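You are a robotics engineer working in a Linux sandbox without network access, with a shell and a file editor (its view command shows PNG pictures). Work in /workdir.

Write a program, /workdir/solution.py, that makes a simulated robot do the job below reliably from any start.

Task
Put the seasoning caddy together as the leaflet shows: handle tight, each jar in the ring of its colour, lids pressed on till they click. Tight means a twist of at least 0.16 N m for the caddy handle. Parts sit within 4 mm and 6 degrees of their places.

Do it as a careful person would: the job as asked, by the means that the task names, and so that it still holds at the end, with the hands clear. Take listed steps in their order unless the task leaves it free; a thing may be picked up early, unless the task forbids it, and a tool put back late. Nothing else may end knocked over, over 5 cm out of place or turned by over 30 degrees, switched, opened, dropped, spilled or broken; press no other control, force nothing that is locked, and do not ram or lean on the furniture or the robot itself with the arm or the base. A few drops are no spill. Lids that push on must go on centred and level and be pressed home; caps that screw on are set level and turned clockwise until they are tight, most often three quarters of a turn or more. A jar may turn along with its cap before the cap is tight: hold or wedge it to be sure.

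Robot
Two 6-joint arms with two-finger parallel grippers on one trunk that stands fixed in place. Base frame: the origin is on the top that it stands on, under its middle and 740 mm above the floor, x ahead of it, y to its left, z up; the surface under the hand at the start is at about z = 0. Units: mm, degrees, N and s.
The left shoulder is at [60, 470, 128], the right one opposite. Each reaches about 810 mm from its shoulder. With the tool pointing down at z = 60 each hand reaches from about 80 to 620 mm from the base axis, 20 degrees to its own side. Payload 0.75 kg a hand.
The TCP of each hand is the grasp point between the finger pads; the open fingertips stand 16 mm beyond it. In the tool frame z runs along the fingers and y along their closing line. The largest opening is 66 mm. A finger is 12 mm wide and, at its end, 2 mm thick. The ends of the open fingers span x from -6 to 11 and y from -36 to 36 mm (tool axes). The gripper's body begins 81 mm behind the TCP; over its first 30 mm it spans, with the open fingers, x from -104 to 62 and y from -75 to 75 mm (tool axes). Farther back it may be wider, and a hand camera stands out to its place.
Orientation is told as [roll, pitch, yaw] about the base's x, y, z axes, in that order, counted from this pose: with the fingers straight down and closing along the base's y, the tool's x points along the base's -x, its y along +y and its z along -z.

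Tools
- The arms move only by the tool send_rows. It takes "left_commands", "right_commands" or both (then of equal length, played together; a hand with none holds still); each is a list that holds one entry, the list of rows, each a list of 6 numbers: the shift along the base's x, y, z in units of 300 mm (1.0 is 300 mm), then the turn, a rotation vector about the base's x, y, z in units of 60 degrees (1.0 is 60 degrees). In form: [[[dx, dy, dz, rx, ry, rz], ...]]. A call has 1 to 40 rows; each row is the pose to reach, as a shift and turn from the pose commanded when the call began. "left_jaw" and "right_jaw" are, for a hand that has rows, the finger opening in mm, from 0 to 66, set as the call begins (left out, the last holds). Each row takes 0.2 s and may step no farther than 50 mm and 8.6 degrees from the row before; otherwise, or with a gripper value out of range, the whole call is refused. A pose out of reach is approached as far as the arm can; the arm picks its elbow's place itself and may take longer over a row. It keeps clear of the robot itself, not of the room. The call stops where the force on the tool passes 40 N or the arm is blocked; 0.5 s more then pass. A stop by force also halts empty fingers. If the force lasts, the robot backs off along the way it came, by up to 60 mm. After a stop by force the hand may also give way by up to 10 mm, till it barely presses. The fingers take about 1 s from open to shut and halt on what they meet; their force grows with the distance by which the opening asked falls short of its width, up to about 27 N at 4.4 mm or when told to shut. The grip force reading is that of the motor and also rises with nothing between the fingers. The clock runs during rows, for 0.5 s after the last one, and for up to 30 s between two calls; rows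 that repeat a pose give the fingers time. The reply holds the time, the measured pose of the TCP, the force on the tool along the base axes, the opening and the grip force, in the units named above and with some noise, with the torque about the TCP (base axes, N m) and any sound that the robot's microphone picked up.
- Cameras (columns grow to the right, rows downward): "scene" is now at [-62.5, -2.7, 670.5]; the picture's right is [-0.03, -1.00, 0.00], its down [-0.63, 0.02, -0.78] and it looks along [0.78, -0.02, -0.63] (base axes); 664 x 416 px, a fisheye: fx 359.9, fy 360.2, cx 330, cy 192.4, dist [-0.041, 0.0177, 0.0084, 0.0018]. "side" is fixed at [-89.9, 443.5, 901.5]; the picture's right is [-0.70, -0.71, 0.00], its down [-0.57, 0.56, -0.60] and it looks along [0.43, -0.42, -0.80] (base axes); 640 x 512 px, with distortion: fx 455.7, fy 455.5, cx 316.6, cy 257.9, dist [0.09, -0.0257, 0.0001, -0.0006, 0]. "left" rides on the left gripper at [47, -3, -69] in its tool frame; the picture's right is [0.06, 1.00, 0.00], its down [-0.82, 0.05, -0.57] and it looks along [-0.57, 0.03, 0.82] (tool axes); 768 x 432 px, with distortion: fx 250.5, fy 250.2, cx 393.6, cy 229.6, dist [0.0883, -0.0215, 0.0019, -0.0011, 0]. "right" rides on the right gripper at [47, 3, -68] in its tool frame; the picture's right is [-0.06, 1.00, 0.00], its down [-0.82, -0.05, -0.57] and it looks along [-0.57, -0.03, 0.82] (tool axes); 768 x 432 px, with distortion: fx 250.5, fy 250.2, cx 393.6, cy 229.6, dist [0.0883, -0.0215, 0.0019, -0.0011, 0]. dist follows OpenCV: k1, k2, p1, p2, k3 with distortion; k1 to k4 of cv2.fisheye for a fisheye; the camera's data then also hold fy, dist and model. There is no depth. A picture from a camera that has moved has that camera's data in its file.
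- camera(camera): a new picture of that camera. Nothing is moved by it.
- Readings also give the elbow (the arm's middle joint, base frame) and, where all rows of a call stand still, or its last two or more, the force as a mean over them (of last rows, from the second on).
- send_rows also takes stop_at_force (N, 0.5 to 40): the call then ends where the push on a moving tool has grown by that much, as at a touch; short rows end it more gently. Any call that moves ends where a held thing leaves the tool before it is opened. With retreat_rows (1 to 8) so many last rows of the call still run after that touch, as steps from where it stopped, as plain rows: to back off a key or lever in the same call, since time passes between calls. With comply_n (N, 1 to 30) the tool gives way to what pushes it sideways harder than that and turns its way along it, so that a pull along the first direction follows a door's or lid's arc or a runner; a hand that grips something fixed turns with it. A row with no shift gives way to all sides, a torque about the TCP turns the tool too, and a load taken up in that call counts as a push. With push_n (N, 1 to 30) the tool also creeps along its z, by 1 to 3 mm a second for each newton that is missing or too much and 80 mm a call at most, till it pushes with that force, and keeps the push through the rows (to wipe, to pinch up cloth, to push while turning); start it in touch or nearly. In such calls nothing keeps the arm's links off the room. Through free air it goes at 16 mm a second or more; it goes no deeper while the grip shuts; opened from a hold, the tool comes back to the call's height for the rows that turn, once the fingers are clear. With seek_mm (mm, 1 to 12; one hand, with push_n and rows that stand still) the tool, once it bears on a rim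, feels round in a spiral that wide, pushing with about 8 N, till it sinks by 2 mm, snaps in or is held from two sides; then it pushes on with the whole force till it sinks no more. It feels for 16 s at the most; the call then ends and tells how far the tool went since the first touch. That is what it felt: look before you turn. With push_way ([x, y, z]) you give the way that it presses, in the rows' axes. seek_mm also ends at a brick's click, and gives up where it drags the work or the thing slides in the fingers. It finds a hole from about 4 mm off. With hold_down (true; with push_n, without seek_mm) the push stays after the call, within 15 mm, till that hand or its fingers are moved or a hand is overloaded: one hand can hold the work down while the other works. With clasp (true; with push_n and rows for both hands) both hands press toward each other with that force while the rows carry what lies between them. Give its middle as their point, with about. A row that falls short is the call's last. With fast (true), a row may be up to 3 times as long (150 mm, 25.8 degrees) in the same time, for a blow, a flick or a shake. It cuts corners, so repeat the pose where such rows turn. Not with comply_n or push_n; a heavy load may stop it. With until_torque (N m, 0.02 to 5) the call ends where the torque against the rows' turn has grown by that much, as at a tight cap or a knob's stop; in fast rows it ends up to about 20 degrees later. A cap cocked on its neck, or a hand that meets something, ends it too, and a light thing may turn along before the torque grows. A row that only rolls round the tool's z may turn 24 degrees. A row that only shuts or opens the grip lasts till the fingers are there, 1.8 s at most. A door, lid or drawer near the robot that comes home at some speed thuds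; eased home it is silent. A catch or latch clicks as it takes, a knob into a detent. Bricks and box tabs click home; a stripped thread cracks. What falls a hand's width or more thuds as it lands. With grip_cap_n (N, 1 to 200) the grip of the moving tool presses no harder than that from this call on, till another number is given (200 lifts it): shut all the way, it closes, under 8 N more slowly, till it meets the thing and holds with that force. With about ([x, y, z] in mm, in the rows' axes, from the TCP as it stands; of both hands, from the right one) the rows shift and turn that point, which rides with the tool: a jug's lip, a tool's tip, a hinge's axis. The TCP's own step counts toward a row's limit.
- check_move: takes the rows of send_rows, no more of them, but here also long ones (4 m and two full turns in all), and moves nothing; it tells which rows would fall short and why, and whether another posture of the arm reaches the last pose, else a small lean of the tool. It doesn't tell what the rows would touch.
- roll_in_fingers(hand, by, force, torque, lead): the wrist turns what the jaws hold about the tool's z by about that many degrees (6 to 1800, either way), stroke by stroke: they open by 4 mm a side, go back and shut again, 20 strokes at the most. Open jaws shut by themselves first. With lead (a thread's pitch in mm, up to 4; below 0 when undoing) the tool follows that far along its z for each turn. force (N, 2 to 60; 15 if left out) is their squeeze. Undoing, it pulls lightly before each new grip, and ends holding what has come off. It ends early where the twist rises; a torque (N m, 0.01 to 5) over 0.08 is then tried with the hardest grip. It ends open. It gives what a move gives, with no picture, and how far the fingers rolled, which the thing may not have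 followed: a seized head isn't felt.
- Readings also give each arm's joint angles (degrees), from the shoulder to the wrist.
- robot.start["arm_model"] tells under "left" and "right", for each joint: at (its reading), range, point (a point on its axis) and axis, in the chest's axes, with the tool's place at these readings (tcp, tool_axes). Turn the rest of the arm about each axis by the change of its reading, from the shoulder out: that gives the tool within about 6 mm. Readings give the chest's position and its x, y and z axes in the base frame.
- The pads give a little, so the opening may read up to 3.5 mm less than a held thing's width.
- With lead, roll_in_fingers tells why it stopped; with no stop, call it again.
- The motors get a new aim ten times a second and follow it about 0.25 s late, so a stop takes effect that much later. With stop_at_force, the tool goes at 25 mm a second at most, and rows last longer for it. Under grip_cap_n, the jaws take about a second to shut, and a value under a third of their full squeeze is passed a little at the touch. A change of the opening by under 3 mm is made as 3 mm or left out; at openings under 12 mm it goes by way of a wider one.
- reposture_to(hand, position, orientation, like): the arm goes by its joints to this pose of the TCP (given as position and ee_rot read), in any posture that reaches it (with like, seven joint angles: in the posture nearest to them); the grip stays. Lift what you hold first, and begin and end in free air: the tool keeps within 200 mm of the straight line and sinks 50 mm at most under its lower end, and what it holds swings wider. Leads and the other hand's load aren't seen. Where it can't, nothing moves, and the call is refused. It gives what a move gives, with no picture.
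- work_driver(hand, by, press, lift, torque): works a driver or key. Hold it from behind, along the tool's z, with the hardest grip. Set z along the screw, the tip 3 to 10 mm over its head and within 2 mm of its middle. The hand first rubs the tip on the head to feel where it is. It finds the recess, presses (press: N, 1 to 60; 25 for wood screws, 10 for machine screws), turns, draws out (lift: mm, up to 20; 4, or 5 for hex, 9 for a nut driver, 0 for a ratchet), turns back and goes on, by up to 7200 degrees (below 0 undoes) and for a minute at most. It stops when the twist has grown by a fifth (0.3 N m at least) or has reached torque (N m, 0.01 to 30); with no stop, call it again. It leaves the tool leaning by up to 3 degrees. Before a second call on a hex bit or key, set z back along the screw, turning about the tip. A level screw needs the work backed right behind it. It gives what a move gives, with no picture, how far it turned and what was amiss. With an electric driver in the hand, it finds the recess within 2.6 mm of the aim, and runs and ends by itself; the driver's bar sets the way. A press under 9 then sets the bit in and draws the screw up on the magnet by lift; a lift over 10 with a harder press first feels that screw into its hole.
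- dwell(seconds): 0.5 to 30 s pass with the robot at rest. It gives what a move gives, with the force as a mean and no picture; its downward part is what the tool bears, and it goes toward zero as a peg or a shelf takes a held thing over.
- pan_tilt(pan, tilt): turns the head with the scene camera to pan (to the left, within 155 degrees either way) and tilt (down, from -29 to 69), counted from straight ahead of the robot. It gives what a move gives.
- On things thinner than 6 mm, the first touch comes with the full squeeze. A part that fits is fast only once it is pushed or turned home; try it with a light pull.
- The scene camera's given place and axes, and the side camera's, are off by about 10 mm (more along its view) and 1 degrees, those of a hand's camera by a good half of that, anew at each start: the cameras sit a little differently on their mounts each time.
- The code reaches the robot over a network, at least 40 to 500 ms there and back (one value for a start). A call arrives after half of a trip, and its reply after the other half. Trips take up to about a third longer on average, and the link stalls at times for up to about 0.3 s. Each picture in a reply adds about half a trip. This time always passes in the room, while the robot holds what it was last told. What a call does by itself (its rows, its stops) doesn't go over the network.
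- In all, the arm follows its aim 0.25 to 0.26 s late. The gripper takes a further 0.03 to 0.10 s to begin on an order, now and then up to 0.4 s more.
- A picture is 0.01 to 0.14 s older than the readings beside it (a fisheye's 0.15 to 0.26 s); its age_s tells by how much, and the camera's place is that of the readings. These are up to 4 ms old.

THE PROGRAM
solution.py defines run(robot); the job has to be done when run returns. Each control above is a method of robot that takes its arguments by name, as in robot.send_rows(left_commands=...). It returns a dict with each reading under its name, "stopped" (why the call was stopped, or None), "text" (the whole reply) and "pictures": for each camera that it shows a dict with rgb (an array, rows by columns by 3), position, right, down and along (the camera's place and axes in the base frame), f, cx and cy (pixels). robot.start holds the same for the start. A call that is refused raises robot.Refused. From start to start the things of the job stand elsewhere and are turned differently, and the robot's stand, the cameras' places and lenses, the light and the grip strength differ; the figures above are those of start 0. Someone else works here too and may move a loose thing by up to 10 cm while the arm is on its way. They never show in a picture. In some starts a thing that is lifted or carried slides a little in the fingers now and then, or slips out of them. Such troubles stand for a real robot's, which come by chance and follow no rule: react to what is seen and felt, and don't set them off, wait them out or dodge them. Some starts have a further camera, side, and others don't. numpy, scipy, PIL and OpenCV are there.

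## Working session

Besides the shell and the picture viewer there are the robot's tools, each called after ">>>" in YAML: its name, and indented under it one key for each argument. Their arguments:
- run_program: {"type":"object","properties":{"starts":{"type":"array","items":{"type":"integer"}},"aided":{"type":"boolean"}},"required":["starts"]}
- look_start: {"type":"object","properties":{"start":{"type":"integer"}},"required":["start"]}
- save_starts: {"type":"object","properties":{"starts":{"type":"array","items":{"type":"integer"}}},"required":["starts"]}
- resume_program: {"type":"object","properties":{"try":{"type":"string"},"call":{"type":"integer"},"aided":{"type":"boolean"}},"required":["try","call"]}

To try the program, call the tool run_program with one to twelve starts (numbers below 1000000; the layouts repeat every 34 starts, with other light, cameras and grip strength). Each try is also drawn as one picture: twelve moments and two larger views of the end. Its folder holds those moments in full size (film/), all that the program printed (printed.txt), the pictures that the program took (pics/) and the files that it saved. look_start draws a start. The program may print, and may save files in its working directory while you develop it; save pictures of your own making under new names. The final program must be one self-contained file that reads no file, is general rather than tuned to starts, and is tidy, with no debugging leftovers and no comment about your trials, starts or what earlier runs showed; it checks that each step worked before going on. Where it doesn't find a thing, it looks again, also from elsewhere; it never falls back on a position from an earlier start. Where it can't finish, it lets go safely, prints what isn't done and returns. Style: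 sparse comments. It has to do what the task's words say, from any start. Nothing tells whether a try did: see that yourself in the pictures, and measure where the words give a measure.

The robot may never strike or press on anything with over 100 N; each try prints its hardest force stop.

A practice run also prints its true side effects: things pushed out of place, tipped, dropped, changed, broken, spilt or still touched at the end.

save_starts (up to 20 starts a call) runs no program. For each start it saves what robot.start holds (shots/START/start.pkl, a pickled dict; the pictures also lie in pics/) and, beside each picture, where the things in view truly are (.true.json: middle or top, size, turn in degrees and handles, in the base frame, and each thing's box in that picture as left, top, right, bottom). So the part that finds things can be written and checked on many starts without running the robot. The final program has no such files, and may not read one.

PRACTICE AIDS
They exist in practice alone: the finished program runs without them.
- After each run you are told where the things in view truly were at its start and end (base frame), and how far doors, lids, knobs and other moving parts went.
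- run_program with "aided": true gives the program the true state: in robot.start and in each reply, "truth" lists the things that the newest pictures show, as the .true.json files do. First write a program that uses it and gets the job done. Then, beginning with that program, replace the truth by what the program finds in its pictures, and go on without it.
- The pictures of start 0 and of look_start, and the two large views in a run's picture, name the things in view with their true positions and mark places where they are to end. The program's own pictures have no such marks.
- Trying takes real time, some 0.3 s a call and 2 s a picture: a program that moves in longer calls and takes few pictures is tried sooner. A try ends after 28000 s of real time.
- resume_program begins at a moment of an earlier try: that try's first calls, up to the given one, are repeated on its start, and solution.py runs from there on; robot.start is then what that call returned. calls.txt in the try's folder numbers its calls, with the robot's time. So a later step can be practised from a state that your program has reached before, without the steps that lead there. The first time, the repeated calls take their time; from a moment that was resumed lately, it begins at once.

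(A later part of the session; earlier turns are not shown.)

```bash
cd /workdir && cat src/e_rig.py src/f_room.py src/g_cell.py src/h_find.py
```

```text
# ---------------------------------------------------------------- things, and the calibration on them

class Thing:
    def __init__(self, kind, pose):
        self.kind, self.pose, self.name = kind, pose, kind.name
        self.done, self.seat, self.colour, self.tint, self.mark = False, None, None, None, None

    @property
    def middle(self):
        return carry(self.pose, self.kind.middle)


class Seat:
    """A place for a thing on another, or on the table. The thing enters it from some height on, if it is within the play."""

    def __init__(self, on, local, entry=0.0, play=1.5, colour=None):
        self.on, self.local, self.entry, self.play = on, local, entry, play
        self.colour, self.thing = colour, None

    @property
    def pose(self):
        return self.on.pose @ self.local if self.on else self.local

    def holds(self, thing):
        """Whether a thing sits here as it should."""
        kind, M = thing.kind, inverse(self.pose) @ thing.pose
        off = carry(M, kind.middle) - kind.middle
        lean = abs(wrap(lean_of(M), 180 if kind is SPACER else 360))
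        turned = abs(yaw_of(M)) if kind in (PLATE, SPOON) else 0
        return norm(off[:2]) < 4.5 and abs(off[2]) < 6 and lean < 8 and turned < 10 and self.colour in (None, thing.colour)


class Rig:
    """Calibrates the arms on sightings of level things that stand still."""

    FLOOR = np.diag([0.15, 0.15, 0.15, 0.05, 0.05, 0.05]) ** 2

    def __init__(self, arms):
        self.arms, self.marks, self.heights, self.sightings = arms, [], [], {}

    def mark(self, M):
        self.marks.append(np.r_[M[:3, 3], yaw_of(M)])
        self.heights.append(M[2, 3])
        return len(self.marks) - 1

    def place_of(self, mark):
        return flat(*self.marks[mark])

    def add(self, view, mark, fit):
        noise = np.linalg.inv(fit.information + 1e-3 * np.eye(6)) + self.FLOOR
        self.sightings[id(view), mark] = (self.arms.index(view.arm), view.q, mark, inverse(view.pose) @ fit.pose,
                                          np.linalg.cholesky(np.linalg.inv(noise)).T)

    def forget(self, view, mark):
        self.sightings.pop((id(view), mark), None)

    def solve(self, rounds=2):
        side, q, mark, seen, whiten = (np.array(column) for column in zip(*self.sightings.values()))
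        n = len(Arm.SPREAD)

        def misfit(x):
            marks, found = x[2 * n:].reshape(-1, 4), np.zeros_like(seen)
            for i, arm in enumerate(self.arms):
                errors = x[i * n:i * n + n]
                found[side == i] = arm.tool_at(q[side == i], errors) @ arm.mount(errors) @ seen[side == i]
            gap = apart(found, pose(spin(2, marks[mark, 3]), marks[mark, :3]))
            return np.r_[(whiten @ gap[..., None]).ravel(), x[:2 * n] / np.tile(Arm.SPREAD, 2), (marks[:, 2] - self.heights) / 0.3]

        x = np.concatenate([arm.errors for arm in self.arms] + self.marks)
        for _ in range(rounds):
            miss = misfit(x)
            J = np.stack([misfit(x + 0.01 * e) - miss for e in np.eye(len(x))], 1) / 0.01
            weight = np.ones(len(miss))
            for _ in range(10):
                step = -np.linalg.solve(J.T @ (J * weight[:, None]) + 1e-4 * np.eye(len(x)), J.T @ (weight * miss))
                self.strain = np.sum((miss + J @ step)[:6 * len(q)].reshape(-1, 6) ** 2, 1)
                weight[:6 * len(q)] = np.repeat(1 / (1 + self.strain / 15), 6)
            x = x + step
        self.arms[0].errors, self.arms[1].errors, self.marks = x[:n], x[n:2 * n], list(x[2 * n:].reshape(-1, 4))


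# ---------------------------------------------------------------- room to move

FINGER_BALLS = np.array([(x, y, z, r) for z, y, r, xs in (
    (15.2, 1.3, 1.3, (-0.5, 3.5, 7.5)), (9, 2.7, 2.2, (-2, 3, 8)), (2, 4.5, 3.3, (-3.5, 2.5, 8.5)), (-8, 7.5, 5, (-5.5, 1.5, 8.5)),
    (-20, 11, 8, (-8, 0, 9)), (-35, 15, 12, (-11, 9)), (-52, 19, 16, (-13, 9)), (-70, 23, 20, (-13, 13))) for x in xs])
BODY_BALLS = np.array([(x, y, -98, 21) for x in (-14, 14) for y in (-60, -36, -12, 12, 36, 60)]
                      + [(-84, 0, -115, 38), (-45, 0, -130, 24), (52, 0, -78, 17), (0, 0, -135, 38), (0, 0, -170, 38), (0, 0, -200, 40)])


def hand_balls(width):
    finger = FINGER_BALLS + [0, width / 2, 0, 0]
    return np.vstack([finger, finger * [1, -1, 1, 1], BODY_BALLS])


def gaps(things, centres, most=40.0):
    """The distance of each point from the nearest thing or the table, up to a limit."""
    least = np.minimum(centres[..., 2], most)
    for thing in things:
        solids = thing.kind.solids
        local = carry(inverse(thing.pose), centres)
        near = ((local > thing.kind.low - most) & (local < thing.kind.high + most)).all(-1)
        if near.any():
            corner = solids[:, 6]
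            d = np.abs(local[near][:, None] - solids[:, :3]) - solids[:, 3:6]
            d = np.stack([box_distance(d[..., :2] + corner[:, None]) - corner, d[..., 2]], -1)
            least[near] = np.minimum(least[near], box_distance(d).min(-1))
    return least


def tops(things, points):
    """The height of what lies under these points: the table, a mat or a board."""
    heights = np.zeros(points.shape[:-1])
    for thing in things:
        if thing.kind in (MAT, RACK, BASE, PLATE):
            board = thing.kind.solids[0]
            inside = (np.abs(carry(inverse(thing.pose), points)[..., :2] - board[:2]) < board[3:5]).all(-1)
            heights = np.maximum(heights, inside * round(thing.pose[2, 3] + board[2] + board[5]))
    return heights


def box_distance(d):
    return norm(np.maximum(d, 0)) + np.minimum(d.max(-1), 0)


def clearance(arm, T, balls, things):
    """How far the arm and these balls of the tool's frame stay from the things at each pose, up to 25 mm."""
    q = arm.joints(T)
    upper = spin(2, q[:, 0]) @ spin(1, q[:, 1])
    elbow = arm.shoulder + carry(pose(upper), [(0, 0, UPPER_RISE), (ELBOW_SET, 0, UPPER_RISE)])
    fore = (upper @ spin(1, np.maximum(q[:, 2], 12)))[:, None, :, 2]
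    forearm = carry(T, [(0, 0, -WRIST_TO_TCP)]) - fore * np.array([45, 90, 135, 180])[:, None]
    centres = np.concatenate([carry(T, balls[:, :3]), forearm, elbow], 1)
    return np.minimum((gaps(things, centres, 65.0) - np.r_[balls[:, 3], [40] * 4, 18, 35]).min(1), 25)


# ---------------------------------------------------------------- moving about

def bent(path, lack):
    """A path, bent at random away from where it lacks room."""
    dice, now, steps = np.random.default_rng(0), lack(path), np.arange(len(path))
    for _ in range(150):
        if now.max() < 1:
            break
        at, width = dice.choice(steps, p=now / now.sum()), dice.integers(4, 25)
        bump = np.interp(steps, [max(at - width, -1), at, min(at + width, steps[-1])], [0, 1, 0])
        trial, new = shifted(path, bump[:, None] * dice.normal(0, 4 + now[at] / 2, 3)), now.copy()
        new[bump > 0] = lack(trial[bump > 0])
        if norm(new) < norm(now):
            path, now = trial, new
    return path


class Cell:
    """The arms and the things around them."""

    def __init__(self, robot):
        self.robot = robot
        self.arms = [Arm(robot, "left"), Arm(robot, "right")]
        self.things = [Thing(TRUNK, np.eye(4))] + [Thing(ARM_FOOT, flat(*arm.shoulder[:2])) for arm in self.arms]
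        self.floor = 150.0  # hands and loads cross the table above this

    def all_of(self, *kinds):
        return [thing for thing in self.things if thing.kind in kinds]

    def other(self, arm):
        return self.arms[arm is self.arms[0]]

    @staticmethod
    def rest_of(arm):
        return arm.shoulder * [0, 0.87, 0] + [290, 0, 250]

    @staticmethod
    def balls(arm, width):
        if not arm.load:
            return hand_balls(width)
        return np.vstack([hand_balls(width), np.pad(carry(arm.grip, arm.load.kind.skin), ((0, 0), (0, 1)))])

    def room(self, arm, T, balls, without=()):
        things = [thing for thing in self.things if thing not in without and thing is not arm.load]
        return clearance(arm, T, balls, things + [Thing(IDLE_HAND, flat(*self.rest_of(self.other(arm))))])

    def ways(self, arm, here, goal, balls):
        """Ways from one pose to another, the lowest first, each as a list of legs."""
        hang = max(T[2, 3] - np.min(carry(T, balls[:, :3])[:, 2] - balls[:, 3]) for T in (here, goal))
        step = apart(goal, here)
        if norm(step[:2]) < 30 and norm(step[3:]) < 20:
            yield [straight(here, goal, 20)]
        for rise in (0, 25, 50, 80, 120, 160):
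            height = max(here[2, 3], goal[2, 3], self.floor + hang) + rise
            for pull in (0, 70, 140):
                up, over = (arm.within_reach(shifted(T, (height - T[2, 3]) * UP), pull) for T in (here, goal))
                yield [straight(here, up, 28), arm.route(up, over), straight(over, goal, 28)]

    def travel(self, arm, goal, jaw=None):
        """Takes the hand over whatever is in the way to a pose."""
        self.park(self.other(arm))
        arm.parked = False
        ends, balls = np.array([arm.tool, goal]), self.balls(arm, max(arm.width, jaw or 0))
        end_room, end_slack = np.minimum(self.room(arm, ends, balls), 10), min(arm.slack(ends).min(), 0)

        def lack(path):
            """By how much each pose is too near to something or too far for the arm."""
            away = [norm(path[:, :2, 3] - T[:2, 3]) + norm(apart(path, T)[:, 3:]) for T in ends]
            wanted = np.minimum(np.min(end_room[:, None] - 2.5 + 0.2 * np.array(away), 0), 18)
            return np.maximum(wanted - self.room(arm, path, balls), 0) + 3 * np.maximum(end_slack - 1.5 - arm.slack(path), 0)

        tried = []
        for legs in self.ways(arm, *ends, balls):
            rows = np.concatenate([np.concatenate([leg, leg[-1:][:len(leg) > 1]]) for leg in legs])
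            path = np.concatenate([straight(A, B, 12) for A, B in zip([ends[0], *rows], rows)])
            tried.append((norm(lack(path)), path))
            if tried[-1][0] == 0:
                break
        else:
            paths = [bent(path, lack) for _, path in sorted(tried, key=lambda entry: entry[0])[:3]]
            rows = min(paths, key=lambda path: lack(path).max())
            dbg('  bent', arm.side, goal[:3, 3], min(t[0] for t in tried), np.array([lack(path).max() for path in paths]))  #DBG
            if lack(rows).max() > 10:
                raise Retry("no free way for the hand")
        arm.follow(rows, jaw=jaw)

    def park(self, arm):
        if arm.parked:
            return
        other = self.other(arm)
        other.parked, was = True, other.parked
        options = pose(tool_turn(np.arange(-180, 180, 20)), self.rest_of(arm))
        fit = (arm.slack(options) > 0) & (self.room(arm, options, hand_balls(66)) > 20)
        try:
            self.travel(arm, options[np.argmin(np.abs(arm.joints(options)[:, 5] - np.clip(arm.q[5], -60, 60)) + 1000 * ~fit)])
            arm.parked = True
        finally:
            other.parked = was

    def shoot(self, arm):
        reply = self.robot.camera(camera=arm.side)
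        DBG['truth'] = reply.get('truth')  #DBG
        return View(reply["pictures"][arm.side], arm)

    def vantages(self, arm, target, distance, pitches=(-40, -25, -10, 5, 20, 35), rolls=(-20, 0, 20)):
        """Free poses from which the camera has the target above the fingers."""
        R = tool_turn(*np.array(list(itertools.product(range(-180, 180, 15), pitches, rolls)), float).T)
        T = pose(R, target - R @ carry(arm.mount(), distance * unit([0, -0.5, 1])))
        T = T[(arm.slack(T) > 4) & (T[:, 2, 3] > self.floor + 15)]
        return T[self.room(arm, T, hand_balls(66)) > 20] if len(T) else T

    def look(self, target, distance=260.0, aside=(0, 0), arms=None):
        """A picture of a place, from above it or from some way aside, by the hand that is better placed."""
        best = (np.inf, None, None)
        for arm in arms or self.arms:
            T = self.vantages(arm, target, distance)
            if len(T):
                q = arm.joints(T)
                cost = norm((T @ arm.mount())[:, :2, 3] - target[:2] - aside) / 3 + 0.15 * np.abs(q[:, 5] - arm.q[5]) + 15 * arm.parked
                if cost.min() < best[0]:
                    best = (cost.min(), arm, T[cost.argmin()])
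        _, arm, T = best
        if not arm:
            return []
        try:
            self.travel(arm, T, None if arm.load else 66)
        except Retry:
            return []
        return [self.shoot(arm)]


# ---------------------------------------------------------------- finding things in pictures

COLOURS = ("green", "orange", "red", "white")
RING_TINTS = np.array([(-0.32, 0.88), (0.34, 0.55), (0.8, 0.2), (0.02, 0.04)])
FILL_TINTS = np.array([(-0.13, 0.55), (0.3, 0.43), (0.63, 0.34), (0.02, 0.1)])


def lying(heading, z, dip=0.0):
    return pose(spin(2, heading) @ spin(1, 90 - dip), (0, 0, z))


def laid(kind, heading):
    """A spacer or the handle on its side, with its middle over the origin."""
    return lying(heading, *((12, 4) if kind is HANDLE else (8, 0))) @ flat(*-kind.middle)


def rests(kind, spot, things):
    """The ways in which a loose thing may rest near a spot: on the table, on a board or across a board's edge."""
    reach = 90 if kind is HANDLE else kind.high[0] + 14
    levels = np.unique(tops(things, spot + np.vstack([circle(r, 0, gap=8) for r in (reach / 2, reach)])[:, :3]))
    poses, low = [flat(0, 0, z) for z in levels], levels[0]
    if kind is SPACER:
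        poses += [lying(a, z + 8) @ flat(0, 0, -13) for a in range(0, 180, 20) for z in levels]
    elif kind is HANDLE:
        slopes = [(z, 5) for z in levels] + [(low, 12), (low + 11, -4)] * (len(levels) > 1)
        poses += [lying(a, z + 8.5, dip) @ flat(0, 0, -7) for a in range(0, 360, 10) for z, dip in slopes]
    elif len(levels) > 1:
        poses += [pose(spin(2, a) @ spin(1, lean), (0, 0, low + z)) for a in range(0, 360, 45) for lean, z in ((13, 5), (24, 9))]
    return shifted(np.array(poses), spot * [1, 1, 0])


def patch(xs, ys, step):
    return np.array([(x, y, 0.0) for x in np.arange(xs[0], xs[1] + 1, step) for y in np.arange(ys[0], ys[1] + 1, step)])


def shows(view, points, size=14.0):
    """Whether a view shows these points with some room around, from near enough and from above."""
    C = view.pose
    eye, local = C[:3, 3] - points, carry(inverse(C), points)
    around = view.sees(view.pixels(local[..., None, :] + size * np.c_[SIDES, np.zeros(4)])).all(-1)
    return around & (local[..., 2] > 40) & (eye[..., 2] > 0.45 * norm(eye)) & (norm(eye) < 480)


def watchers(views, point, things, count=3):
    """The views that show a point best, among those with a free line of sight."""
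    eyes = [(view, view.pose[:3, 3] - point) for view in views if shows(view, point)]
    eyes.sort(key=lambda entry: norm(entry[1]) ** 2 / entry[1][2])
    free = (view for view, eye in eyes if gaps(things, point + unit(eye) * np.arange(14, 170, 7)[:, None], 5.0).min() > 0)
    return list(itertools.islice(free, count))


def mean_tint(views, points, manner=None):
    tints = np.concatenate([view.tint(points, manner) for view in views])
    tints = tints[~np.isnan(tints[:, 0])]
    return np.median(tints, 0) if len(tints) else np.zeros(2)


def match_colours(tints, known):
    """Which of the known tints each of these is, none of them twice."""
    return min(itertools.permutations(range(len(known)), len(tints)), key=lambda order: np.sum((known[list(order)] - tints) ** 2))


def fill_tint(M, views):
    return mean_tint(views, carry(M, np.vstack([circle(10, z)[:, :3] for z in (25, 40)])), "smooth")


def find_board(kind, poses, views, spots):
    """The score and pose of a large thing, looked for around each of these spots."""
    def nearest(M):
        return sorted(views, key=lambda view: norm(view.pose[:3, 3] - carry(M, kind.middle)))[:4]

    tries = [shifted(np.array(poses), spot) for spot in spots]
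    tries = sorted((search(kind.shape, M, nearest(M[0]), grid(40, 5), 2.5) for M in tries), key=lambda t: -t[0])
    score, M = max((search(kind.shape, [pose(spin(2, a) @ M[:3, :3], M[:3, 3]) for a in (-4, -2, 0, 2, 4)], nearest(M), grid(8, 2), 1.2)
                    for _, M in tries[:4]), key=lambda t: t[0])
    return score, Fit(kind.shape, M, nearest(M), [5, 5, 0.01, 0.01, 0.01, 3], (3, 2, 1.5)).pose


def examine(kind, poses, views, half=8, slack=3.0):
    """The score and pose of a loose thing that may be near one of these poses."""
    poses, level = np.array(poses), kind is not SPOON and np.abs(np.array(poses)[:, 2, 2]).min() > 0.996
    step = np.clip(min(norm(carry(poses[0], kind.skin) - view.pose[:3, 3]).min() for view in views) / 70, 0.8, 2)
    if len(poses) > 30:
        M = search(kind.shape, poses[::5 if len(poses) > 40 else 1], views, grid(half, 4), 2.5)[1]
        poses = poses[poses[:, :3, 2] @ M[:3, 2] > 0.94]
    M = search(kind.shape, poses, views, grid(half, step), 2.5)[1]
    spread = slack * np.array([1, 1, 1, 2, 2, 2] if len(views) > 1 else [1, 1, 0.1, 0.7, 0.7, 2])
    if not level:
        M = Fit(kind.shape, M, views, spread, (4, 3, 2, 1.5)).pose
    if kind is not SPOON and abs(M[2, 2]) > 0.996:
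        M = pose(turn(swing(M[:3, 2], UP * M[2, 2])) @ M[:3, :3], M[:3, 3])
        M = Fit(kind.shape, M, views, spread * [1, 1, 1, 0.01, 0.01, 1], (4, 3, 2, 1.5)[2 - 2 * level:]).pose
    return likeness(kind, M, views), M


def likeness(kind, M, views):
    """How much the views look like this thing at this pose, by its outline and its colour."""
    score = search(kind.shape, [M], views, np.zeros((1, 3)), 1.2)[0]
    if kind in (SPACER, HANDLE):
        tints = np.concatenate([view.tint(carry(M, circle(4, 10)[:, :3])) for view in views])
        score += 0.3 * np.mean(tints[:, 1] > 0.75) - 0.1
    if kind is JAR:
        inside, around = ([np.log(sample(view.image(), view.project(carry(M, np.vstack(rings)[:, :3]))) + 8) for view in views]
                          for rings in ([circle(14, 45), circle(14, 20)], [circle(60, 25, gap=5)]))
        strangeness = np.mean([np.median(norm(a[:, None] - b).min(1)) for a, b in zip(inside, around)])
        score += 2 * min(strangeness, 0.12) - 0.1
    return score


def vacant(kind, M, things):
    """Whether a thing at this pose keeps out of the others. Rings and holes look like jars and lids, so these must be off the boards."""
    axis = carry(M, np.linspace(4, kind.high[2] - 4, 6)[:, None] * UP)
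    over = [np.abs(carry(inverse(thing.pose), axis)[:, :2]).max(1).min() for thing in things if thing.kind in (PLATE, BASE)]
    others = [thing for thing in things if thing.kind not in (MAT, RACK)]
    return gaps(others, np.maximum(axis + UP, [-1e4, -1e4, 5])).min() > 4 and (kind not in (JAR, LID) or min(over) > 80)


def brass_spots(views, spots):
    """Those of the spots where some views show brass, the plainest first."""
    hits = []
    for view in views:
        points = spots + np.array([8, 16, 24])[:, None, None] * UP
        tint, eye = view.tint(points), view.pose[:3, 3] - spots
        brass = np.clip(tint[..., 1] - 0.8, 0, 0.4) * (np.abs(tint[..., 0] - 0.35) < 0.45)
        valid = (eye[:, 2] > 0.45 * norm(eye)) & (norm(eye) < 450) & (carry(inverse(view.pose), spots)[:, 2] > 40)
        hits.append(np.where(valid[None], brass, np.nan))
    seen = np.sum(~np.isnan(hits), 0)
    strength, found = (np.nansum(hits, 0) / (seen + 1)).max(0), []
    while strength.max() > 0.03 and len(found) < 16:
        found.append(spots[strength.argmax()])
        strength[norm(spots - found[-1]) < 15] = 0
    return found


def hunt(kinds, views, xs, ys, things, least=0.36):
    """Loose things of these kinds within some bounds, the likeliest first. A kind is listed once for each that is wanted."""
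    found, kinds, things, known = [], list(kinds), list(things), len(things)
    for kind in dict.fromkeys(kinds):
        if kind in (SPACER, HANDLE):
            spots = patch(xs, ys, 4)
            spots[:, 2] = np.maximum(tops(things, spots) - MAT_TOP, 0)
            spots = brass_spots(views, spots[gaps([thing for thing in things if thing.kind is not MAT], spots + 28 * UP, 3.0) > 2])
        else:
            near = [(spot, watchers(views, spot + 15 * UP + kind.middle, things)) for spot in patch(xs, ys, 44)]
            tries = [search(kind.shape, [flat(*spot[:2], 5)], best, grid(24, 4), 2.5) for spot, best in near if best]
            spots = []
            for _, M in sorted(tries, key=lambda t: -t[0]):
                if len(spots) < 12 and all(norm(M[:2, 3] - spot[:2]) > 20 for spot in spots) and vacant(kind, M, things):
                    spots.append(M[:3, 3] * [1, 1, 0])
        for spot in spots:
            best = watchers(views, spot + (45 if kind is JAR else 22) * UP, things, 4)
            if best:
                found.append((*examine(kind, rests(kind, spot, things), best), kind, best))
    for score, M, kind, best in sorted(found, key=lambda t: -t[0]):
        if kind in kinds and score > least and vacant(kind, M, things):
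            kinds.remove(kind)
            things.append(Thing(kind, M))
            things[-1].tint = fill_tint(M, best)
            things[-1].score = score  #DBG
    return things[known:]
```

```bash
cd /workdir && cat src/i_scout.py
```

```text
class Scout(Cell):
    """Calibrates the arms, finds the things and keeps track of them."""

    LOOSE = [JAR] * 4 + [LID] * 4 + [SPACER] * 4 + [HANDLE] + [SPOON] * 4

    def glance(self, pan, tilt):
        """Rough places of the plate, the base and the leaflet, from the head."""
        self.robot.pan_tilt(pan=pan, tilt=tilt)
        self.robot.dwell(seconds=0.5)
        head = View(self.robot.camera(camera="scene")["pictures"]["scene"])
        yaws = range(-45, 45, 6)
        score, plate = find_board(PLATE, [flat(0, 0, z, a) for a in yaws for z in (26, 46)], [head], patch((160, 480), (-480, 480), 80))
        spots = patch((160, 480), (-480, 480), 10)
        spots = spots[norm(spots[:, :2] - plate[:2, 3]) > 170]
        red = np.nan_to_num(head.tint(spots[:, None] + grid(80, 20) + BOARD_TOP * UP)[..., 0])
        spot = spots[np.minimum(red, np.percentile(red, 95)).mean(1).argmax()]
        base = find_board(BASE, [flat(0, 0, plate[2, 3] - 36, a) for a in yaws], [head], [spot])[1]
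        leaflet = find_board(LEAFLET, [flat(0, 0, 0, a) @ LEAFLET_LEAN for a in (-4, 0, 4)], [head], patch((460, 540), (-320, 320), 80))[1]
        dbg('glance', score, plate[:3, 3], base[:3, 3], (leaflet @ inverse(LEAFLET_LEAN))[:3, 3])  #DBG
        if score < 0.35:
            raise Retry("the plate is not to be seen")
        self.plate = Thing(PLATE, flat(*plate[:2, 3], MAT_TOP + 26, yaw_of(plate)))
        self.base = Thing(BASE, flat(*base[:2, 3], 0, yaw_of(base)))
        self.things = self.all_of(TRUNK, ARM_FOOT) + [self.plate, self.base]
        self.set_room(shifted(leaflet, [-20, 0, 0]), base[1, 3] + 25)

    def set_room(self, leaflet, middle):
        """Places the leaflet, and the walls about the table's middle."""
        self.things = [thing for thing in self.things if thing.kind not in (LEAFLET, WALLS)]
        self.things += [Thing(LEAFLET, leaflet), Thing(WALLS, flat((leaflet @ inverse(LEAFLET_LEAN))[0, 3], middle))]
        self.table = (80, 620), (middle - 620, middle + 600)

    def sight(self, view, thing, wide=False):
        """Enters a view of the plate or the base into the calibration."""
        M = self.rig.place_of(thing.mark)
        points = carry(M, 80 * np.c_[np.r_[CORNERS, SIDES], np.zeros(8)])
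        view.unmask()
        self.rig.forget(view, thing.mark)
        local = carry(inverse(view.pose), points)
        if view.sees(view.pixels(local)).sum() < 3 or local[:, 2].min() < 50 or norm(local).mean() > 420:
            return False
        if wide:
            turns = [M @ flat(0, 0, z, a) for a in range(-12, 13, 4) for z in (-12, 0, 12)]
            M = search(thing.kind.shape, turns, [view], grid(66, 3), 2.5)[1]
        fit = Fit(thing.kind.shape, M, [view], [20, 20, 20, 5, 5, 5], (9, 7, 5, 3, 2, 1.5) if wide else (4, 3, 2, 1.5))
        if wide: dbg('sight', view.arm.side, thing.name, fit.share, fit.count)  #DBG
        if fit.share > (0.65 if thing is self.plate else 0.5):
            self.rig.add(view, thing.mark, fit)
            return True
        return False

    def refit(self, views):
        for _ in range(2):
            for view, thing in itertools.product(views, (self.plate, self.base)):
                self.sight(view, thing)
            self.rig.solve()
        for thing in (self.plate, self.base):
            thing.pose = self.rig.place_of(thing.mark)
        dbg('refit', np.sort(self.rig.strain)[::-1].round(), self.arms[0].errors, self.arms[1].errors)  #DBG

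    def calibrate(self):
        """Each hand looks at the plate and at the base with its wrist turned in many ways."""
        self.rig, views = Rig(self.arms), []
        for thing in (self.plate, self.base):
            thing.mark = self.rig.mark(thing.pose)
        for arm in sorted(self.arms, key=lambda arm: norm(arm.shoulder - self.plate.pose[:3, 3])):
            good = 0
            for thing, count in zip(sorted((self.plate, self.base), key=lambda thing: norm(arm.shoulder - thing.pose[:3, 3])), (5, 2)):
                middle = self.rig.place_of(thing.mark)[:3, 3]
                T = np.concatenate([self.vantages(arm, middle, distance, (-30, -10, 10, 28)) for distance in (250, 300)])
                for goal in spread_out(arm, T, count):
                    self.travel(arm, goal, 66)
                    views.append(self.shoot(arm))
                    if self.sight(views[-1], thing, wide=True):
                        self.rig.solve()
                        good += 1
            if good < 3:
                raise Retry("too few good views to calibrate the " + arm.side + " hand")
        self.refit(views)
        if np.median(self.rig.strain) > 30:
            raise Retry("the views of the plate and the base don't agree")
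        return views

    def survey(self, nudge=0.0):
        """Pictures of the whole table."""
        views = []
        for arm in sorted(self.arms, key=lambda arm: arm.parked):
            for row, out in enumerate((40, 250, 460)):
                for x in (170, 330, 490)[::(-1) ** row]:
                    target = np.array([x, self.base.pose[1, 3] + np.sign(arm.shoulder[1]) * (out + nudge), 0])
                    views += self.look(target, 270, (nudge, nudge), [arm])
        return views

    def fill_in(self, views):
        """Adds views of the places that fewer than two of these show."""
        spots, views = patch(*self.table, 30) + 30 * UP, list(views)
        spots = spots[(gaps(self.all_of(WALLS, LEAFLET, ARM_FOOT, TRUNK), spots) > 15) & (tops(self.things, spots) <= MAT_TOP) & (spots[:, 0] < 570)]
        for _ in range(8):
            spots = spots[np.sum([shows(view, spots) for view in views], 0) < 2]
            crowd = norm(spots[:, None] - spots) < 90
            if not len(spots) or crowd.sum(1).max() < 3:
                break
            crowd = crowd[crowd.sum(1).argmax()]
            new = self.look(spots[crowd].mean(0) * [1, 1, 0], 290, 60 * SIDES[len(views) % 4])
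            dbg('fill in', len(spots), spots[crowd].mean(0), len(new))  #DBG
            views, spots = views + new, spots if new and shows(new[0], spots[crowd]).any() else spots[~crowd]
        return views

    def take_stock(self):
        """Finds everything that the job needs."""
        for arm in self.arms[::-1]:
            self.park(arm)
        for pan, tilt in ((0, 58), (12, 50), (-12, 50)):
            try:
                self.glance(pan, tilt)
                views = self.calibrate()
                break
            except Retry as why:
                dbg('RETRY', why)  #DBG
                for arm in self.arms:
                    arm.errors = np.zeros(18)
                    self.park(arm)
        else:
            raise GiveUp("the plate and the base were not found")
        self.floor = 135.0
        views += self.survey()
        self.refit(views)
        self.find_fixtures(views)
        self.read_plate(views)
        self.find_missing(self.fill_in(views))
        self.find_all(*self.LOOSE)
        self.floor = 85.0

    def find_fixtures(self, views):
        turns = [flat(0, 0, 0, a) for a in range(-12, 13, 4)]
        mat = find_board(MAT, turns, views, grid(80, 80) + self.plate.pose[:3, 3] * [1, 1, 0])[1]
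        spots = [spot for spot in patch((360, 520), (-560, 480), 80) if norm(spot - mat[:3, 3]) > 280]
        score, rack = find_board(RACK, turns, views, spots)
        if score < 0.3:
            raise GiveUp("the spoons' rack was not found")
        leaflet = find_board(LEAFLET, [self.all_of(LEAFLET)[0].pose], views, [np.array([20, 0, 0])])[1]
        self.set_room(leaflet, rack[1, 3] + 285)
        self.rack = Thing(RACK, rack)
        self.things += [Thing(MAT, mat), self.rack]
        self.spoon_seats = [Seat(self.rack, flat(*hole, MAT_TOP, 180), 27, 1.0) for hole in RACK_HOLES]

    def read_plate(self, views):
        """Turns the plate's frame so that the orange ring has its place in the leaflet, and notes the rings' colours."""
        best = watchers(views, self.plate.pose[:3, 3], [], 6)
        tints = [mean_tint(best, carry(self.plate.pose, circle(30.5, 0, *ring)[:, :3])) for ring in RINGS]
        colours = [COLOURS[i] for i in match_colours(np.array(tints), RING_TINTS)]
        quarters = colours.index("orange") - 1
        self.plate.pose = self.plate.pose @ flat(0, 0, 0, 90 * quarters)
        self.rings = dict(zip(np.roll(colours, -quarters), RINGS))
        self.base.pose = self.base.pose @ flat(0, 0, 0, -90 * round((yaw_of(self.base.pose) + 90) / 90))
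        dbg('plate', yaw_of(self.plate.pose), 'base', yaw_of(self.base.pose), list(map(str, self.rings)))  #DBG

    def missing(self):
        kinds = list(self.LOOSE)
        for thing in self.all_of(*kinds):
            kinds.remove(thing.kind)
        return kinds

    def occupant(self, kind, seat):
        """The thing of this kind that stands on a seat, well or badly."""
        return next((thing for thing in self.all_of(kind) if norm(thing.middle - carry(seat.pose, kind.middle)) < 20), None)

    def look_on(self, seat, kind, views):
        """The thing of this kind that these views show on a seat, if any."""
        best = watchers(views, carry(seat.pose, (kind.high[2] - 2) * UP), self.things, 5)
        if best:
            score, M = examine(kind, [seat.pose], best, 4)
            if kind is SPOON:
                turned = examine(kind, seat.pose @ pose(spin(2, np.arange(20, 360, 20))), best, 4)
                score, M = turned if turned[0] > score + 0.06 else (score, M)
            dbg('seated', kind.name, score, apart(M, seat.pose))  #DBG
            if score > (0.24 if kind is SPOON else 0.4):
                return M

    def find_missing(self, views, bounds=None):
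        """Enters the loose things that these views show and that aren't known yet."""
        for seat in self.spoon_seats[:4]:
            M = self.look_on(seat, SPOON, views) if SPOON in self.missing() and not self.occupant(SPOON, seat) else None
            if M is not None:
                self.things.append(Thing(SPOON, M))
                self.things[-1].seat = seat
        found = hunt([kind for kind in self.missing() if kind is not SPOON], views, *(bounds or self.table), self.things)
        jars = [thing for thing in found if thing.kind is JAR]
        free = [i for i, colour in enumerate(COLOURS) if colour not in [jar.colour for jar in self.all_of(JAR)]]
        for jar, i in zip(jars, match_colours(np.array([jar.tint for jar in jars]).reshape(-1, 2), FILL_TINTS[free])):
            jar.colour = COLOURS[free[i]]
        for thing in found: dbg('found', thing.name, getattr(thing, 'colour', ''), thing.score, thing.middle, lean_of(thing.pose))  #DBG
        self.things += found

    def look_about(self, middle):
        return [view for aside in ((-90, 0), (50, 90), (50, -90)) for view in self.look(middle * [1, 1, 0], 280, aside)]

    def find_near(self, middle, views):
        self.find_missing(views, [np.clip([at - 150, at + 150], *ends) for at, ends in zip(middle, self.table)])

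    def find_again(self, thing):
        """Looks for a thing that isn't where it was thought to be: on its seat, then near that place."""
        views = self.look_about(thing.middle)
        self.things.remove(thing)
        M = self.look_on(thing.seat, thing.kind, views) if thing.seat and thing.seat.on else None
        if M is None:
            return self.find_near(thing.middle, views)
        thing.pose = M
        self.things.append(thing)

    def find_all(self, *kinds):
        if SPOON in kinds and SPOON in self.missing():
            self.find_near(self.rack.pose[:3, 3], self.look_about(self.rack.pose[:3, 3]))
        for nudge in (50, -50):
            if set(kinds) & set(self.missing()):
                self.find_missing(self.fill_in(self.survey(nudge)))

    def move_caddy(self, M):
        """Notes a new pose of the base; what is built on it goes along."""
        change = levelled(M @ inverse(self.base.pose))
        for thing in self.things:
            if thing.done or thing is self.base:
                thing.pose = change @ thing.pose

    def caddy(self):
        """The board that shows best where the caddy is, and its look."""
        shown, loads = self.plate if self.plate.done else self.base, [arm.load for arm in self.arms]
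        things = [thing for thing in self.all_of(*self.LOOSE) if thing not in loads and norm(thing.middle - shown.pose[:3, 3]) < 200]
        return shown, Pile(shown, LABELS * self.plate.done, things)

    def find_large(self, thing):
        """Looks anew for the loose plate or for the caddy."""
        loose = thing is self.plate and not thing.done
        shown, shape = (thing, PLATE.shape) if loose else self.caddy()
        views = self.look_about(shown.pose[:3, 3])
        turns = [shown.pose @ flat(0, 0, 0, a) for a in range(-42, 45, 6)]
        score, M = find_board(Kind(shown.name, shape, shown.kind.solids), turns, views, grid(80, 80))
        dbg('find_large', shown.name, score, apart(M, shown.pose))  #DBG
        if score < 0.4:
            raise Retry("the " + shown.name + " is not to be seen", thing)
        if loose:
            shown.pose = M
        else:
            self.move_caddy(M @ inverse(shown.pose) @ self.base.pose)


def spread_out(arm, T, count):
    """Some of these poses that differ most at the wrist, in the order of its roll."""
    if not len(T):
        return T
    q = arm.joints(T)[:, 3:] * [1, 1, 0.25]
    picks = [np.argmax(norm(q - q.mean(0)))]
    while len(picks) < min(count, len(T)):
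        picks.append(np.argmax(norm(q[:, None] - q[picks]).min(1)))
    return T[sorted(picks, key=lambda i: -q[i, 2] * np.sign(arm.q[5]))]
```

```bash
cd /workdir && cat src/j_hands.py
```

```text
# ---------------------------------------------------------------- taking and putting

class Grip:
    """How a kind of thing is held: a point of it lies between the pads at some depth of the fingers."""

    def __init__(self, point, depth, width, opening, pitches, frames=None, foot=((0, 0, 0),), hiding=0.0):
        self.width, self.opening, self.foot = width, opening, foot
        self.pad = np.array([3.0, 0, depth])
        holds = pose(tool_turn(0, pitches), point) @ flat(*-self.pad)
        self.holds = holds if frames is None else np.concatenate([frame @ holds for frame in frames])
        self.blind = np.resize(hiding * np.maximum(-pitches - 7.5, 0), len(self.holds))  # the cost of a foot behind the fingers
        self.turns = pose(spin(2, np.arange(0, 360, 15) if frames is None else np.zeros(1)))


STEEP, FLAT = np.arange(-30, 31, 7.5), np.r_[np.arange(-90, -37, 7.5), np.arange(37.5, 91, 7.5)]
GRIPS = {
    SPACER: Grip((0, 0, 15), 12, 16, 36, np.r_[STEEP, FLAT], hiding=0.03),
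    HANDLE: Grip((0, 0, 32), 12, 12, 46, FLAT[np.abs(FLAT) > 40], hiding=2),
    JAR: Grip((0, 0, 52), 8, 52, 66, STEEP),
    LID: Grip((0, 0, 19.5), 11.5, 17.6, 40, STEEP),
    SPOON: Grip((0, 0, 68), 7, 9, 26, STEEP, [flat(0, 0, 0, a) for a in (90, -90)], hiding=1),
    PLATE: Grip((0, 0, -3), 10, 30, 52, STEEP, [flat(*42 * side, 0, bearing(side) + a) for side in SIDES for a in (0, 180)], np.c_[PINS, np.zeros(4)]),
}
GRIPS[SPACER].turns = np.concatenate([GRIPS[SPACER].turns, pose(spin(1, 180), 26 * UP) @ GRIPS[SPACER].turns])
HOVER = 50.0


def squared_up(kind, M):
    """The pose of a round thing that leans, turned on its axis so that its y is level."""
    if kind in (PLATE, SPOON) or not 3 < lean_of(M) < 177:
        return M
    return pose(spin(2, bearing(M[:3, 2])) @ spin(1, lean_of(M)), M[:3, 3])


def next_probe(misses, play):
    """The likeliest offset of a hole, given the offsets at which it was missed."""
    spots = grid(6, 0.5)
    odds = (1 + (norm(spots) / 2) ** 2) ** -2
    for miss in misses:
        odds *= 1 - 0.9 / (1 + (norm(spots - miss) / play) ** 4)
    return spots[np.argmax(odds @ (1 / (1 + (norm(spots[:, None] - spots) / play) ** 4)))]


class Planner(Scout):
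    """Chooses arms, holds and places to set things down in between."""

    def costs(self, arm, kind, M, without, holds=None, rise=HOVER):
        """What each hold costs at each turn of a thing at this pose; infinite where it can't be had."""
        grip = GRIPS[kind]
        T = M @ grip.turns @ (grip.holds if holds is None else holds)[:, None]
        shape, T = T.shape[:2], T.reshape(-1, 4, 4)
        slack = np.minimum(arm.slack(T), arm.slack(shifted(T, rise * UP)) + 6)
        tilt, heel = 180 - lean_of(T), np.degrees(np.arcsin(np.abs(T[:, 2, 1]).clip(0, 1)))
        cost, fit = np.full(len(T), np.inf), (slack > 1) & (tilt < 61) & (heel < 30)
        if fit.any():
            T, balls = T[fit], hand_balls(grip.opening)
            room = [self.room(arm, shifted(T, z * UP), balls, without) for z in (0, 6, 22, rise)]
            own = np.min([clearance(arm, shifted(T, z * UP), balls, [Thing(kind, M)]) for z in (3, 15, 30)], 0) if kind is not PLATE else 9
            free = np.minimum(np.min(room[1:], 0), own + 4)
            cost[fit] = np.where((room[0] > -0.5) & (free > 2), 0.25 * np.maximum(8 - free, 0) ** 2, np.inf)
        cost += 0.02 * np.maximum(18 - slack, 0) ** 2 + (tilt / 20) ** 2 + (heel / 8) ** 2
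        return cost.reshape(shape)

    def take_costs(self, thing, without=()):
        M = squared_up(thing.kind, thing.pose)
        return np.array([self.costs(arm, thing.kind, M, [thing, *without]).min(1) for arm in self.arms]) + self.grudges[thing.kind]

    def put_costs(self, kind, seat, without=()):
        costs = [self.costs(arm, kind, seat.pose, without, rise=max(seat.entry + 25, 40)).min(1) for arm in self.arms]
        return np.array(costs) + GRIPS[kind].blind * bool(seat.on)

    def free_spots(self, thing, r, near, count):
        """Level places on the table or a mat with this much room around, the handiest to some points first."""
        spots = patch((110, 500), (-420, 420), 15)
        others = [other for other in self.things if other is not thing]
        under = tops(others, spots[:, None] + circle(r + 8, 5, gap=10)[:, :3])
        spots[:, 2] = np.minimum(under.max(1), MAT_TOP)
        low = np.min(gaps(others, spots[:, None] + np.vstack([circle(r + 14, 7, gap=8), circle(r / 2, 7)])[:, :3]), 1)
        cost = sum(np.maximum(norm(spots[:, :2] - point[:2]) - 400, 0) ** 2 for point in near) / 100
        cost += 4 * np.maximum(60 - gaps(others, spots + 60 * UP, 90.0), 0) + 0.05 * norm(spots - self.base.pose[:3, 3])
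        cost[(np.ptp(under, axis=1) > 0) | (low < 6) | (norm(spots - thing.middle) < 60)] = np.inf
        best = []
        while len(best) < count and np.isfinite(cost.min()):
            best.append(flat(*spots[cost.argmin()]))
            cost[norm(spots - spots[cost.argmin()]) < 50] = np.inf
        return best

    def spare_seats(self, thing, near):
        """Places where a thing can be set down for a while."""
        kind = thing.kind
        if kind is PLATE:
            return [Seat(None, thing.pose @ flat(0, 0, 0, a)) for a in (0, 90, 180, 270)] + [
                Seat(self.base, flat(0, 0, PLATE_TOP, a), 10) for a in (90, 180, 270)]
        if kind is SPOON:
            return [Seat(seat.on, seat.local @ flat(0, 0, 0, a), seat.entry, seat.play)
                    for seat in self.spoon_seats if not self.occupant(kind, seat) for a in (0, 180)]
        poses = self.free_spots(thing, kind.high[0], near, 5) if kind is not HANDLE else []
        if kind is HANDLE or kind is SPACER and abs(thing.pose[2, 2]) < 0.7:
            poses += [spot @ laid(kind, a) for spot in self.free_spots(thing, kind.middle[2], near, 3) for a in range(0, 360, 45)]
        return [Seat(None, M) for M in poses]

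    def plan(self, thing, seat):
        """The thing to move, the arm and hold for it, and where it goes: to its seat, or down for a better hold."""
        takes, puts = self.take_costs(thing), self.put_costs(thing.kind, seat, [thing])
        best = ((takes + puts).min(), takes + puts, seat)
        if 12 + takes.min() + puts.min() < best[0]:
            near = [self.arms[costs.min(1).argmin()].shoulder for costs in (takes, puts)]
            for spare in self.spare_seats(thing, near):
                between = self.put_costs(thing.kind, spare, [thing])
                cost = 12 + (takes + between).min() + min((between + puts).min(), 100 + between.min())
                if cost < best[0]:
                    best = (cost, takes + between, spare)
        if best[0] > 60 and thing.kind is not PLATE:
            thing, best = self.make_room(thing, puts) or (thing, best)
        if not np.isfinite(best[0]):
            raise Retry("no hold on the " + thing.name + " gets it to its place", thing)
        side, hold = np.unravel_index(best[1].argmin(), best[1].shape)
        dbg('plan', thing.name, thing.middle, lean_of(thing.pose), self.arms[side].side, 'hold', hold, 'cost', best[0], takes.min(), puts.min(), 'to', best[2].pose[:3, 3], lean_of(best[2].pose), best[2] is seat)  #DBG
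        return thing, side, hold, best[2]

    def make_room(self, thing, puts):
        """A neighbour that is in the way of a good hold on a thing, and a plan to set it aside."""
        def worth(takes):
            return min((takes + puts).min(), 40 + takes.min(), 999)

        now = worth(self.take_costs(thing))
        others = [other for other in self.all_of(SPACER, HANDLE, JAR, LID) if other is not thing and not other.done]
        for other in sorted(others, key=lambda other: norm(other.middle - thing.middle))[:3]:
            if worth(self.take_costs(thing, [other])) < now - 20:
                takes = self.take_costs(other)
                options = [(takes + self.put_costs(other.kind, spare, [other]), spare) for spare in self.spare_seats(other, [other.middle])
                           if norm(spare.pose[:3, 3] - thing.middle) > 110]
                best = min(((costs.min(), costs, spare) for costs, spare in options), key=lambda option: option[0], default=(np.inf,))
                if np.isfinite(best[0]):
                    return other, best

    def best_turn(self, arm, kind, M, hold, without, rise=HOVER):
        turns = GRIPS[kind].turns
        cost = self.costs(arm, kind, M, without, hold[None], rise)[0] + np.abs(arm.joints(M @ turns @ hold)[:, 5] - arm.q[5]) / 120
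        if not np.isfinite(cost.min()):
            raise Retry("no free hold on the " + kind.name)
        return turns[cost.argmin()]


class Hands(Planner):
    """Takes things and puts them on their seats, guided by the hand's camera."""

    def spot(self, thing, view):
        """Corrects the pose of a thing from a close view."""
        for other in self.all_of(JAR, LID, HANDLE, SPOON):
            if other is not thing and (thing.kind is PLATE or norm(other.middle - view.pose[:3, 3]) < norm(thing.middle - view.pose[:3, 3]) - 30):
                view.hide_thing(other.kind, other.pose)
        least, score = 0.12 if thing.kind is SPOON else 0.25, -1
        if thing.seat and thing.seat.on:
            score, M = examine(thing.kind, [thing.pose], [view], 1, 0.8 if thing.kind is JAR else 2)
        if score < 1.4 * least:
            score, M = examine(thing.kind, [thing.pose], [view], 4 if thing.kind is SPOON else 10)
        dbg('  spot', thing.name, score, apart(M, thing.pose), versus(thing.kind, M))  #DBG
        show(view, 'spot', (thing.kind.shape, M))  #DBG
        if score < least:
            raise Retry("the " + thing.name + " is not where it was thought to be", thing)
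        thing.pose = M

    def reach_for(self, arm, thing, hold):
        """Brings the open fingers around a thing; gives the pose that the hand is to have."""
        kind, grip = thing.kind, GRIPS[thing.kind]
        thing.pose = squared_up(kind, thing.pose)
        thing.pose = thing.pose @ self.best_turn(arm, kind, thing.pose, hold, [thing])
        self.travel(arm, shifted(thing.pose @ hold, HOVER * UP), grip.opening)
        self.spot(thing, self.shoot(arm))
        T = thing.pose @ hold
        arm.follow(np.array([shifted(T, z * UP) for z in (36, 24, 14)]))
        arm.arrive(shifted(T, 3.5 * UP), [grip.pad], 1.3, 3, 0.6)
        arm.sink_to(T)
        return T

    @staticmethod
    def shut(arm, thing, width):
        arm.set_jaw(0)
        if abs(arm.width + 1.5 - width) > 4.5:
            raise Retry("the fingers missed the " + thing.name, thing)

    def take(self, arm, thing, hold):
        T, pad = self.reach_for(arm, thing, hold), flat(*GRIPS[thing.kind].pad)
        self.shut(arm, thing, GRIPS[thing.kind].width)
        dbg('  closed', arm.width, twist(inverse(T) @ arm.tool))  #DBG
        stray = twist(inverse(arm.tool @ pad) @ T @ pad) * [1, 0, 1, 0, 1, 0]
        thing.seat = None
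        arm.load, arm.grip = thing, pad @ untwist(stray) @ inverse(hold @ pad)
        arm.rise(HOVER)
        self.feel_load(arm)

    @staticmethod
    def feel_load(arm):
        thing = arm.load
        if arm.width < GRIPS[thing.kind].width - 6:
            arm.load = None
            raise Retry("the " + thing.name + " has slipped out of the fingers", thing)

    def check_load(self, arm, view, doubt):
        """Measures how the load sits in the fingers. In doubt, it may have slid or tipped by much."""
        self.feel_load(arm)
        kind, tool = arm.load.kind, arm.tool
        frame, M = tool @ flat(*GRIPS[kind].pad), tool @ arm.grip
        tips = frame @ pose(spin(1, np.arange(-16, 17, 2))) @ inverse(frame) @ M
        slides = grid(12, 1)[:, [0, 2, 1]] if kind is not SPOON else np.outer(np.arange(-3, 3.1, 0.5), [0, 1, 0])
        slid = search(kind.held, tips, [view], slides @ tool[:3, :3].T, 2.0 if kind is not SPOON else 1.2)[1]
        fits = [Fit(kind.held, start, [view], [spread, 0.7, spread, 1, 2 * spread, 3], (4, 3, 2, 1.5), frame) for start, spread in ((M, 1), (slid, 2))]
        found = fits[int(fits[1].share * fits[1].count > (1.05 if kind is SPOON else 1.25 if doubt else 1.5) * fits[0].share * fits[0].count)].pose
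        dbg('  load', arm.width, *[x for fit in fits for x in (fit.share, fit.count, twist(inverse(frame) @ fit.pose @ inverse(M) @ frame))], 'alt' * (found is not fits[0].pose), versus(kind, found))  #DBG
        show(view, 'load', (kind.held, found))  #DBG
        arm.grip = inverse(tool) @ found
        view.hide_thing(kind, found)

    def check_caddy(self, view):
        """Corrects the pose of the caddy from a close view."""
        shown, shape = self.caddy()
        moved = search(shape, [shown.pose @ flat(0, 0, 0, a) for a in range(-6, 7, 2)], [view], grid(8, 1), 1.2)[1]
        fits = [Fit(shape, M, [view], [2, 2, 0.7, 0.15, 0.15, 0.7], (4, 3, 2, 1.5)) for M in (shown.pose, moved)]
        fit = fits[int(fits[1].share > fits[0].share + 0.12)]
        dbg('  caddy', *[x for fit in fits for x in (fit.share, fit.count, apart(fit.pose, shown.pose))], versus(shown.kind, fit.pose))  #DBG
        show(view, 'caddy', (shape, fit.pose))  #DBG
        if fit.count > 40 and fit.share < 0.3:
            raise Retry("the caddy is not where it was", self.base)
        if fit.count > 40:
            self.move_caddy(levelled(fit.pose) @ inverse(shown.pose) @ self.base.pose)

    def line_up(self, arm, seat, turned, doubt):
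        """Holds the load over its seat and measures both; tells by how far the aim had to be mended."""
        thing = arm.load
        self.travel(arm, shifted(seat.pose @ turned @ inverse(arm.grip), (seat.entry + 22) * UP))
        view, before = self.shoot(arm), inverse(seat.pose) @ arm.tool @ arm.grip
        if seat.on is self.rack:
            view.hide_thing(thing.kind, arm.tool @ arm.grip)
            self.rack.pose = Fit(RACK.shape, self.rack.pose, [view], [2, 2, 0.3, 0.01, 0.01, 0.7], (4, 3, 2, 1.5)).pose
        else:
            self.check_load(arm, view, doubt)
        if seat.on not in (None, self.rack) and thing is not self.plate:
            self.check_caddy(view)
        return norm(apart(inverse(seat.pose) @ arm.tool @ arm.grip, before)[:2])

    def put(self, arm, seat):
        """Feels for the seat with the load, and looks anew after every few misses."""
        thing, misses, arm.clicked = arm.load, [], False
        turned = self.best_turn(arm, thing.kind, seat.pose, inverse(arm.grip), [thing], seat.entry + 25)
        for attempt in range(14):
            if attempt in (0, 2, 6, 10) and self.line_up(arm, seat, turned, attempt > 0) > 1.2:
                misses = []
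            T, foot = seat.pose @ turned @ inverse(arm.grip), carry(arm.grip @ inverse(turned), GRIPS[thing.kind].foot)
            aim = shifted(T, next_probe(misses, seat.play))
            arm.arrive(shifted(aim, (seat.entry + 4) * UP), foot, 0.6 * seat.play if seat.on else 3.0)
            touch = self.lower(arm, aim, seat.entry, 3.5 if thing.kind is JAR else 5.5)
            miss = np.mean(carry(touch, foot) - carry(T, foot), 0)
            dbg('   probe', aim[:2, 3] - T[:2, 3], miss - seat.entry * UP)  #DBG
            home = miss[2] < max(seat.entry - (10 if thing.kind is SPACER else 20), 3.5)
            if not seat.on or (self.press(arm, home) if thing.kind is LID else home):
                return self.let_go(arm, seat, turned)
            misses.append(miss * [1, 1, 0])
            arm.rise(seat.entry + 8 - miss[2], learn=0.0)
            if thing.kind is SPOON and 1.5 < abs(miss[2] - seat.entry) < 10:
                arm.grip = arm.grip @ flat(0, 0, seat.entry - miss[2])
        raise Retry("the " + thing.name + " doesn't go into its place", self.base)

    @staticmethod
    def lower(arm, home, entry, push):
        """Lowers the hand step by step, gently at the entry and at home, till the load bears; gives the pose of the first touch."""
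        high, idle, poses = entry + 4, arm.force[2], []
        lead = arm.tool[:3, 3] - home[:3, 3] - high * UP
        while high > -10:
            high -= 3.5 if high > entry - 5 else np.clip(high - 2, 3.5, 9)
            arm.sink_to(shifted(home, high * UP))
            now, lag = arm.tool[2, 3] - home[2, 3], arm.tool[:3, 3] - home[:3, 3] - high * UP - lead
            poses.append(arm.tool)
            dbg('    sink', high, now, arm.force - idle * UP, (arm.tool - home)[:2, 3])  #DBG
            if arm.force[2] - idle > (push if now > 2 else 3.5) or lag[2] > (7 if now > 2 else 4) or norm(lag[:2]) > 6:
                break
        return next(T for T in poses if T[2, 3] < poses[-1][2, 3] + 1)

    @staticmethod
    def press(arm, home):
        """Presses ever harder on what is nearly home; tells whether it has clicked in."""
        for _ in range(14 * home):
            if arm.clicked or norm(arm.force) > 34 or arm.push(2.5)["stopped"]:
                break
            dbg('    press', arm.tool[:3, 3], arm.force, 'snap' * arm.clicked)  #DBG
        return arm.clicked

    def let_go(self, arm, seat, turned):
        thing, arm.load = arm.load, None
        thing.seat, thing.pose = seat, seat.pose @ turned
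        if thing.kind is LID and seat.on:
            seat.thing, thing.done = thing, True
        arm.relax()
        arm.set_jaw(GRIPS[thing.kind].opening)
        arm.rise(HOVER)
        if not thing.done:
            self.spot(thing, self.shoot(arm))
```

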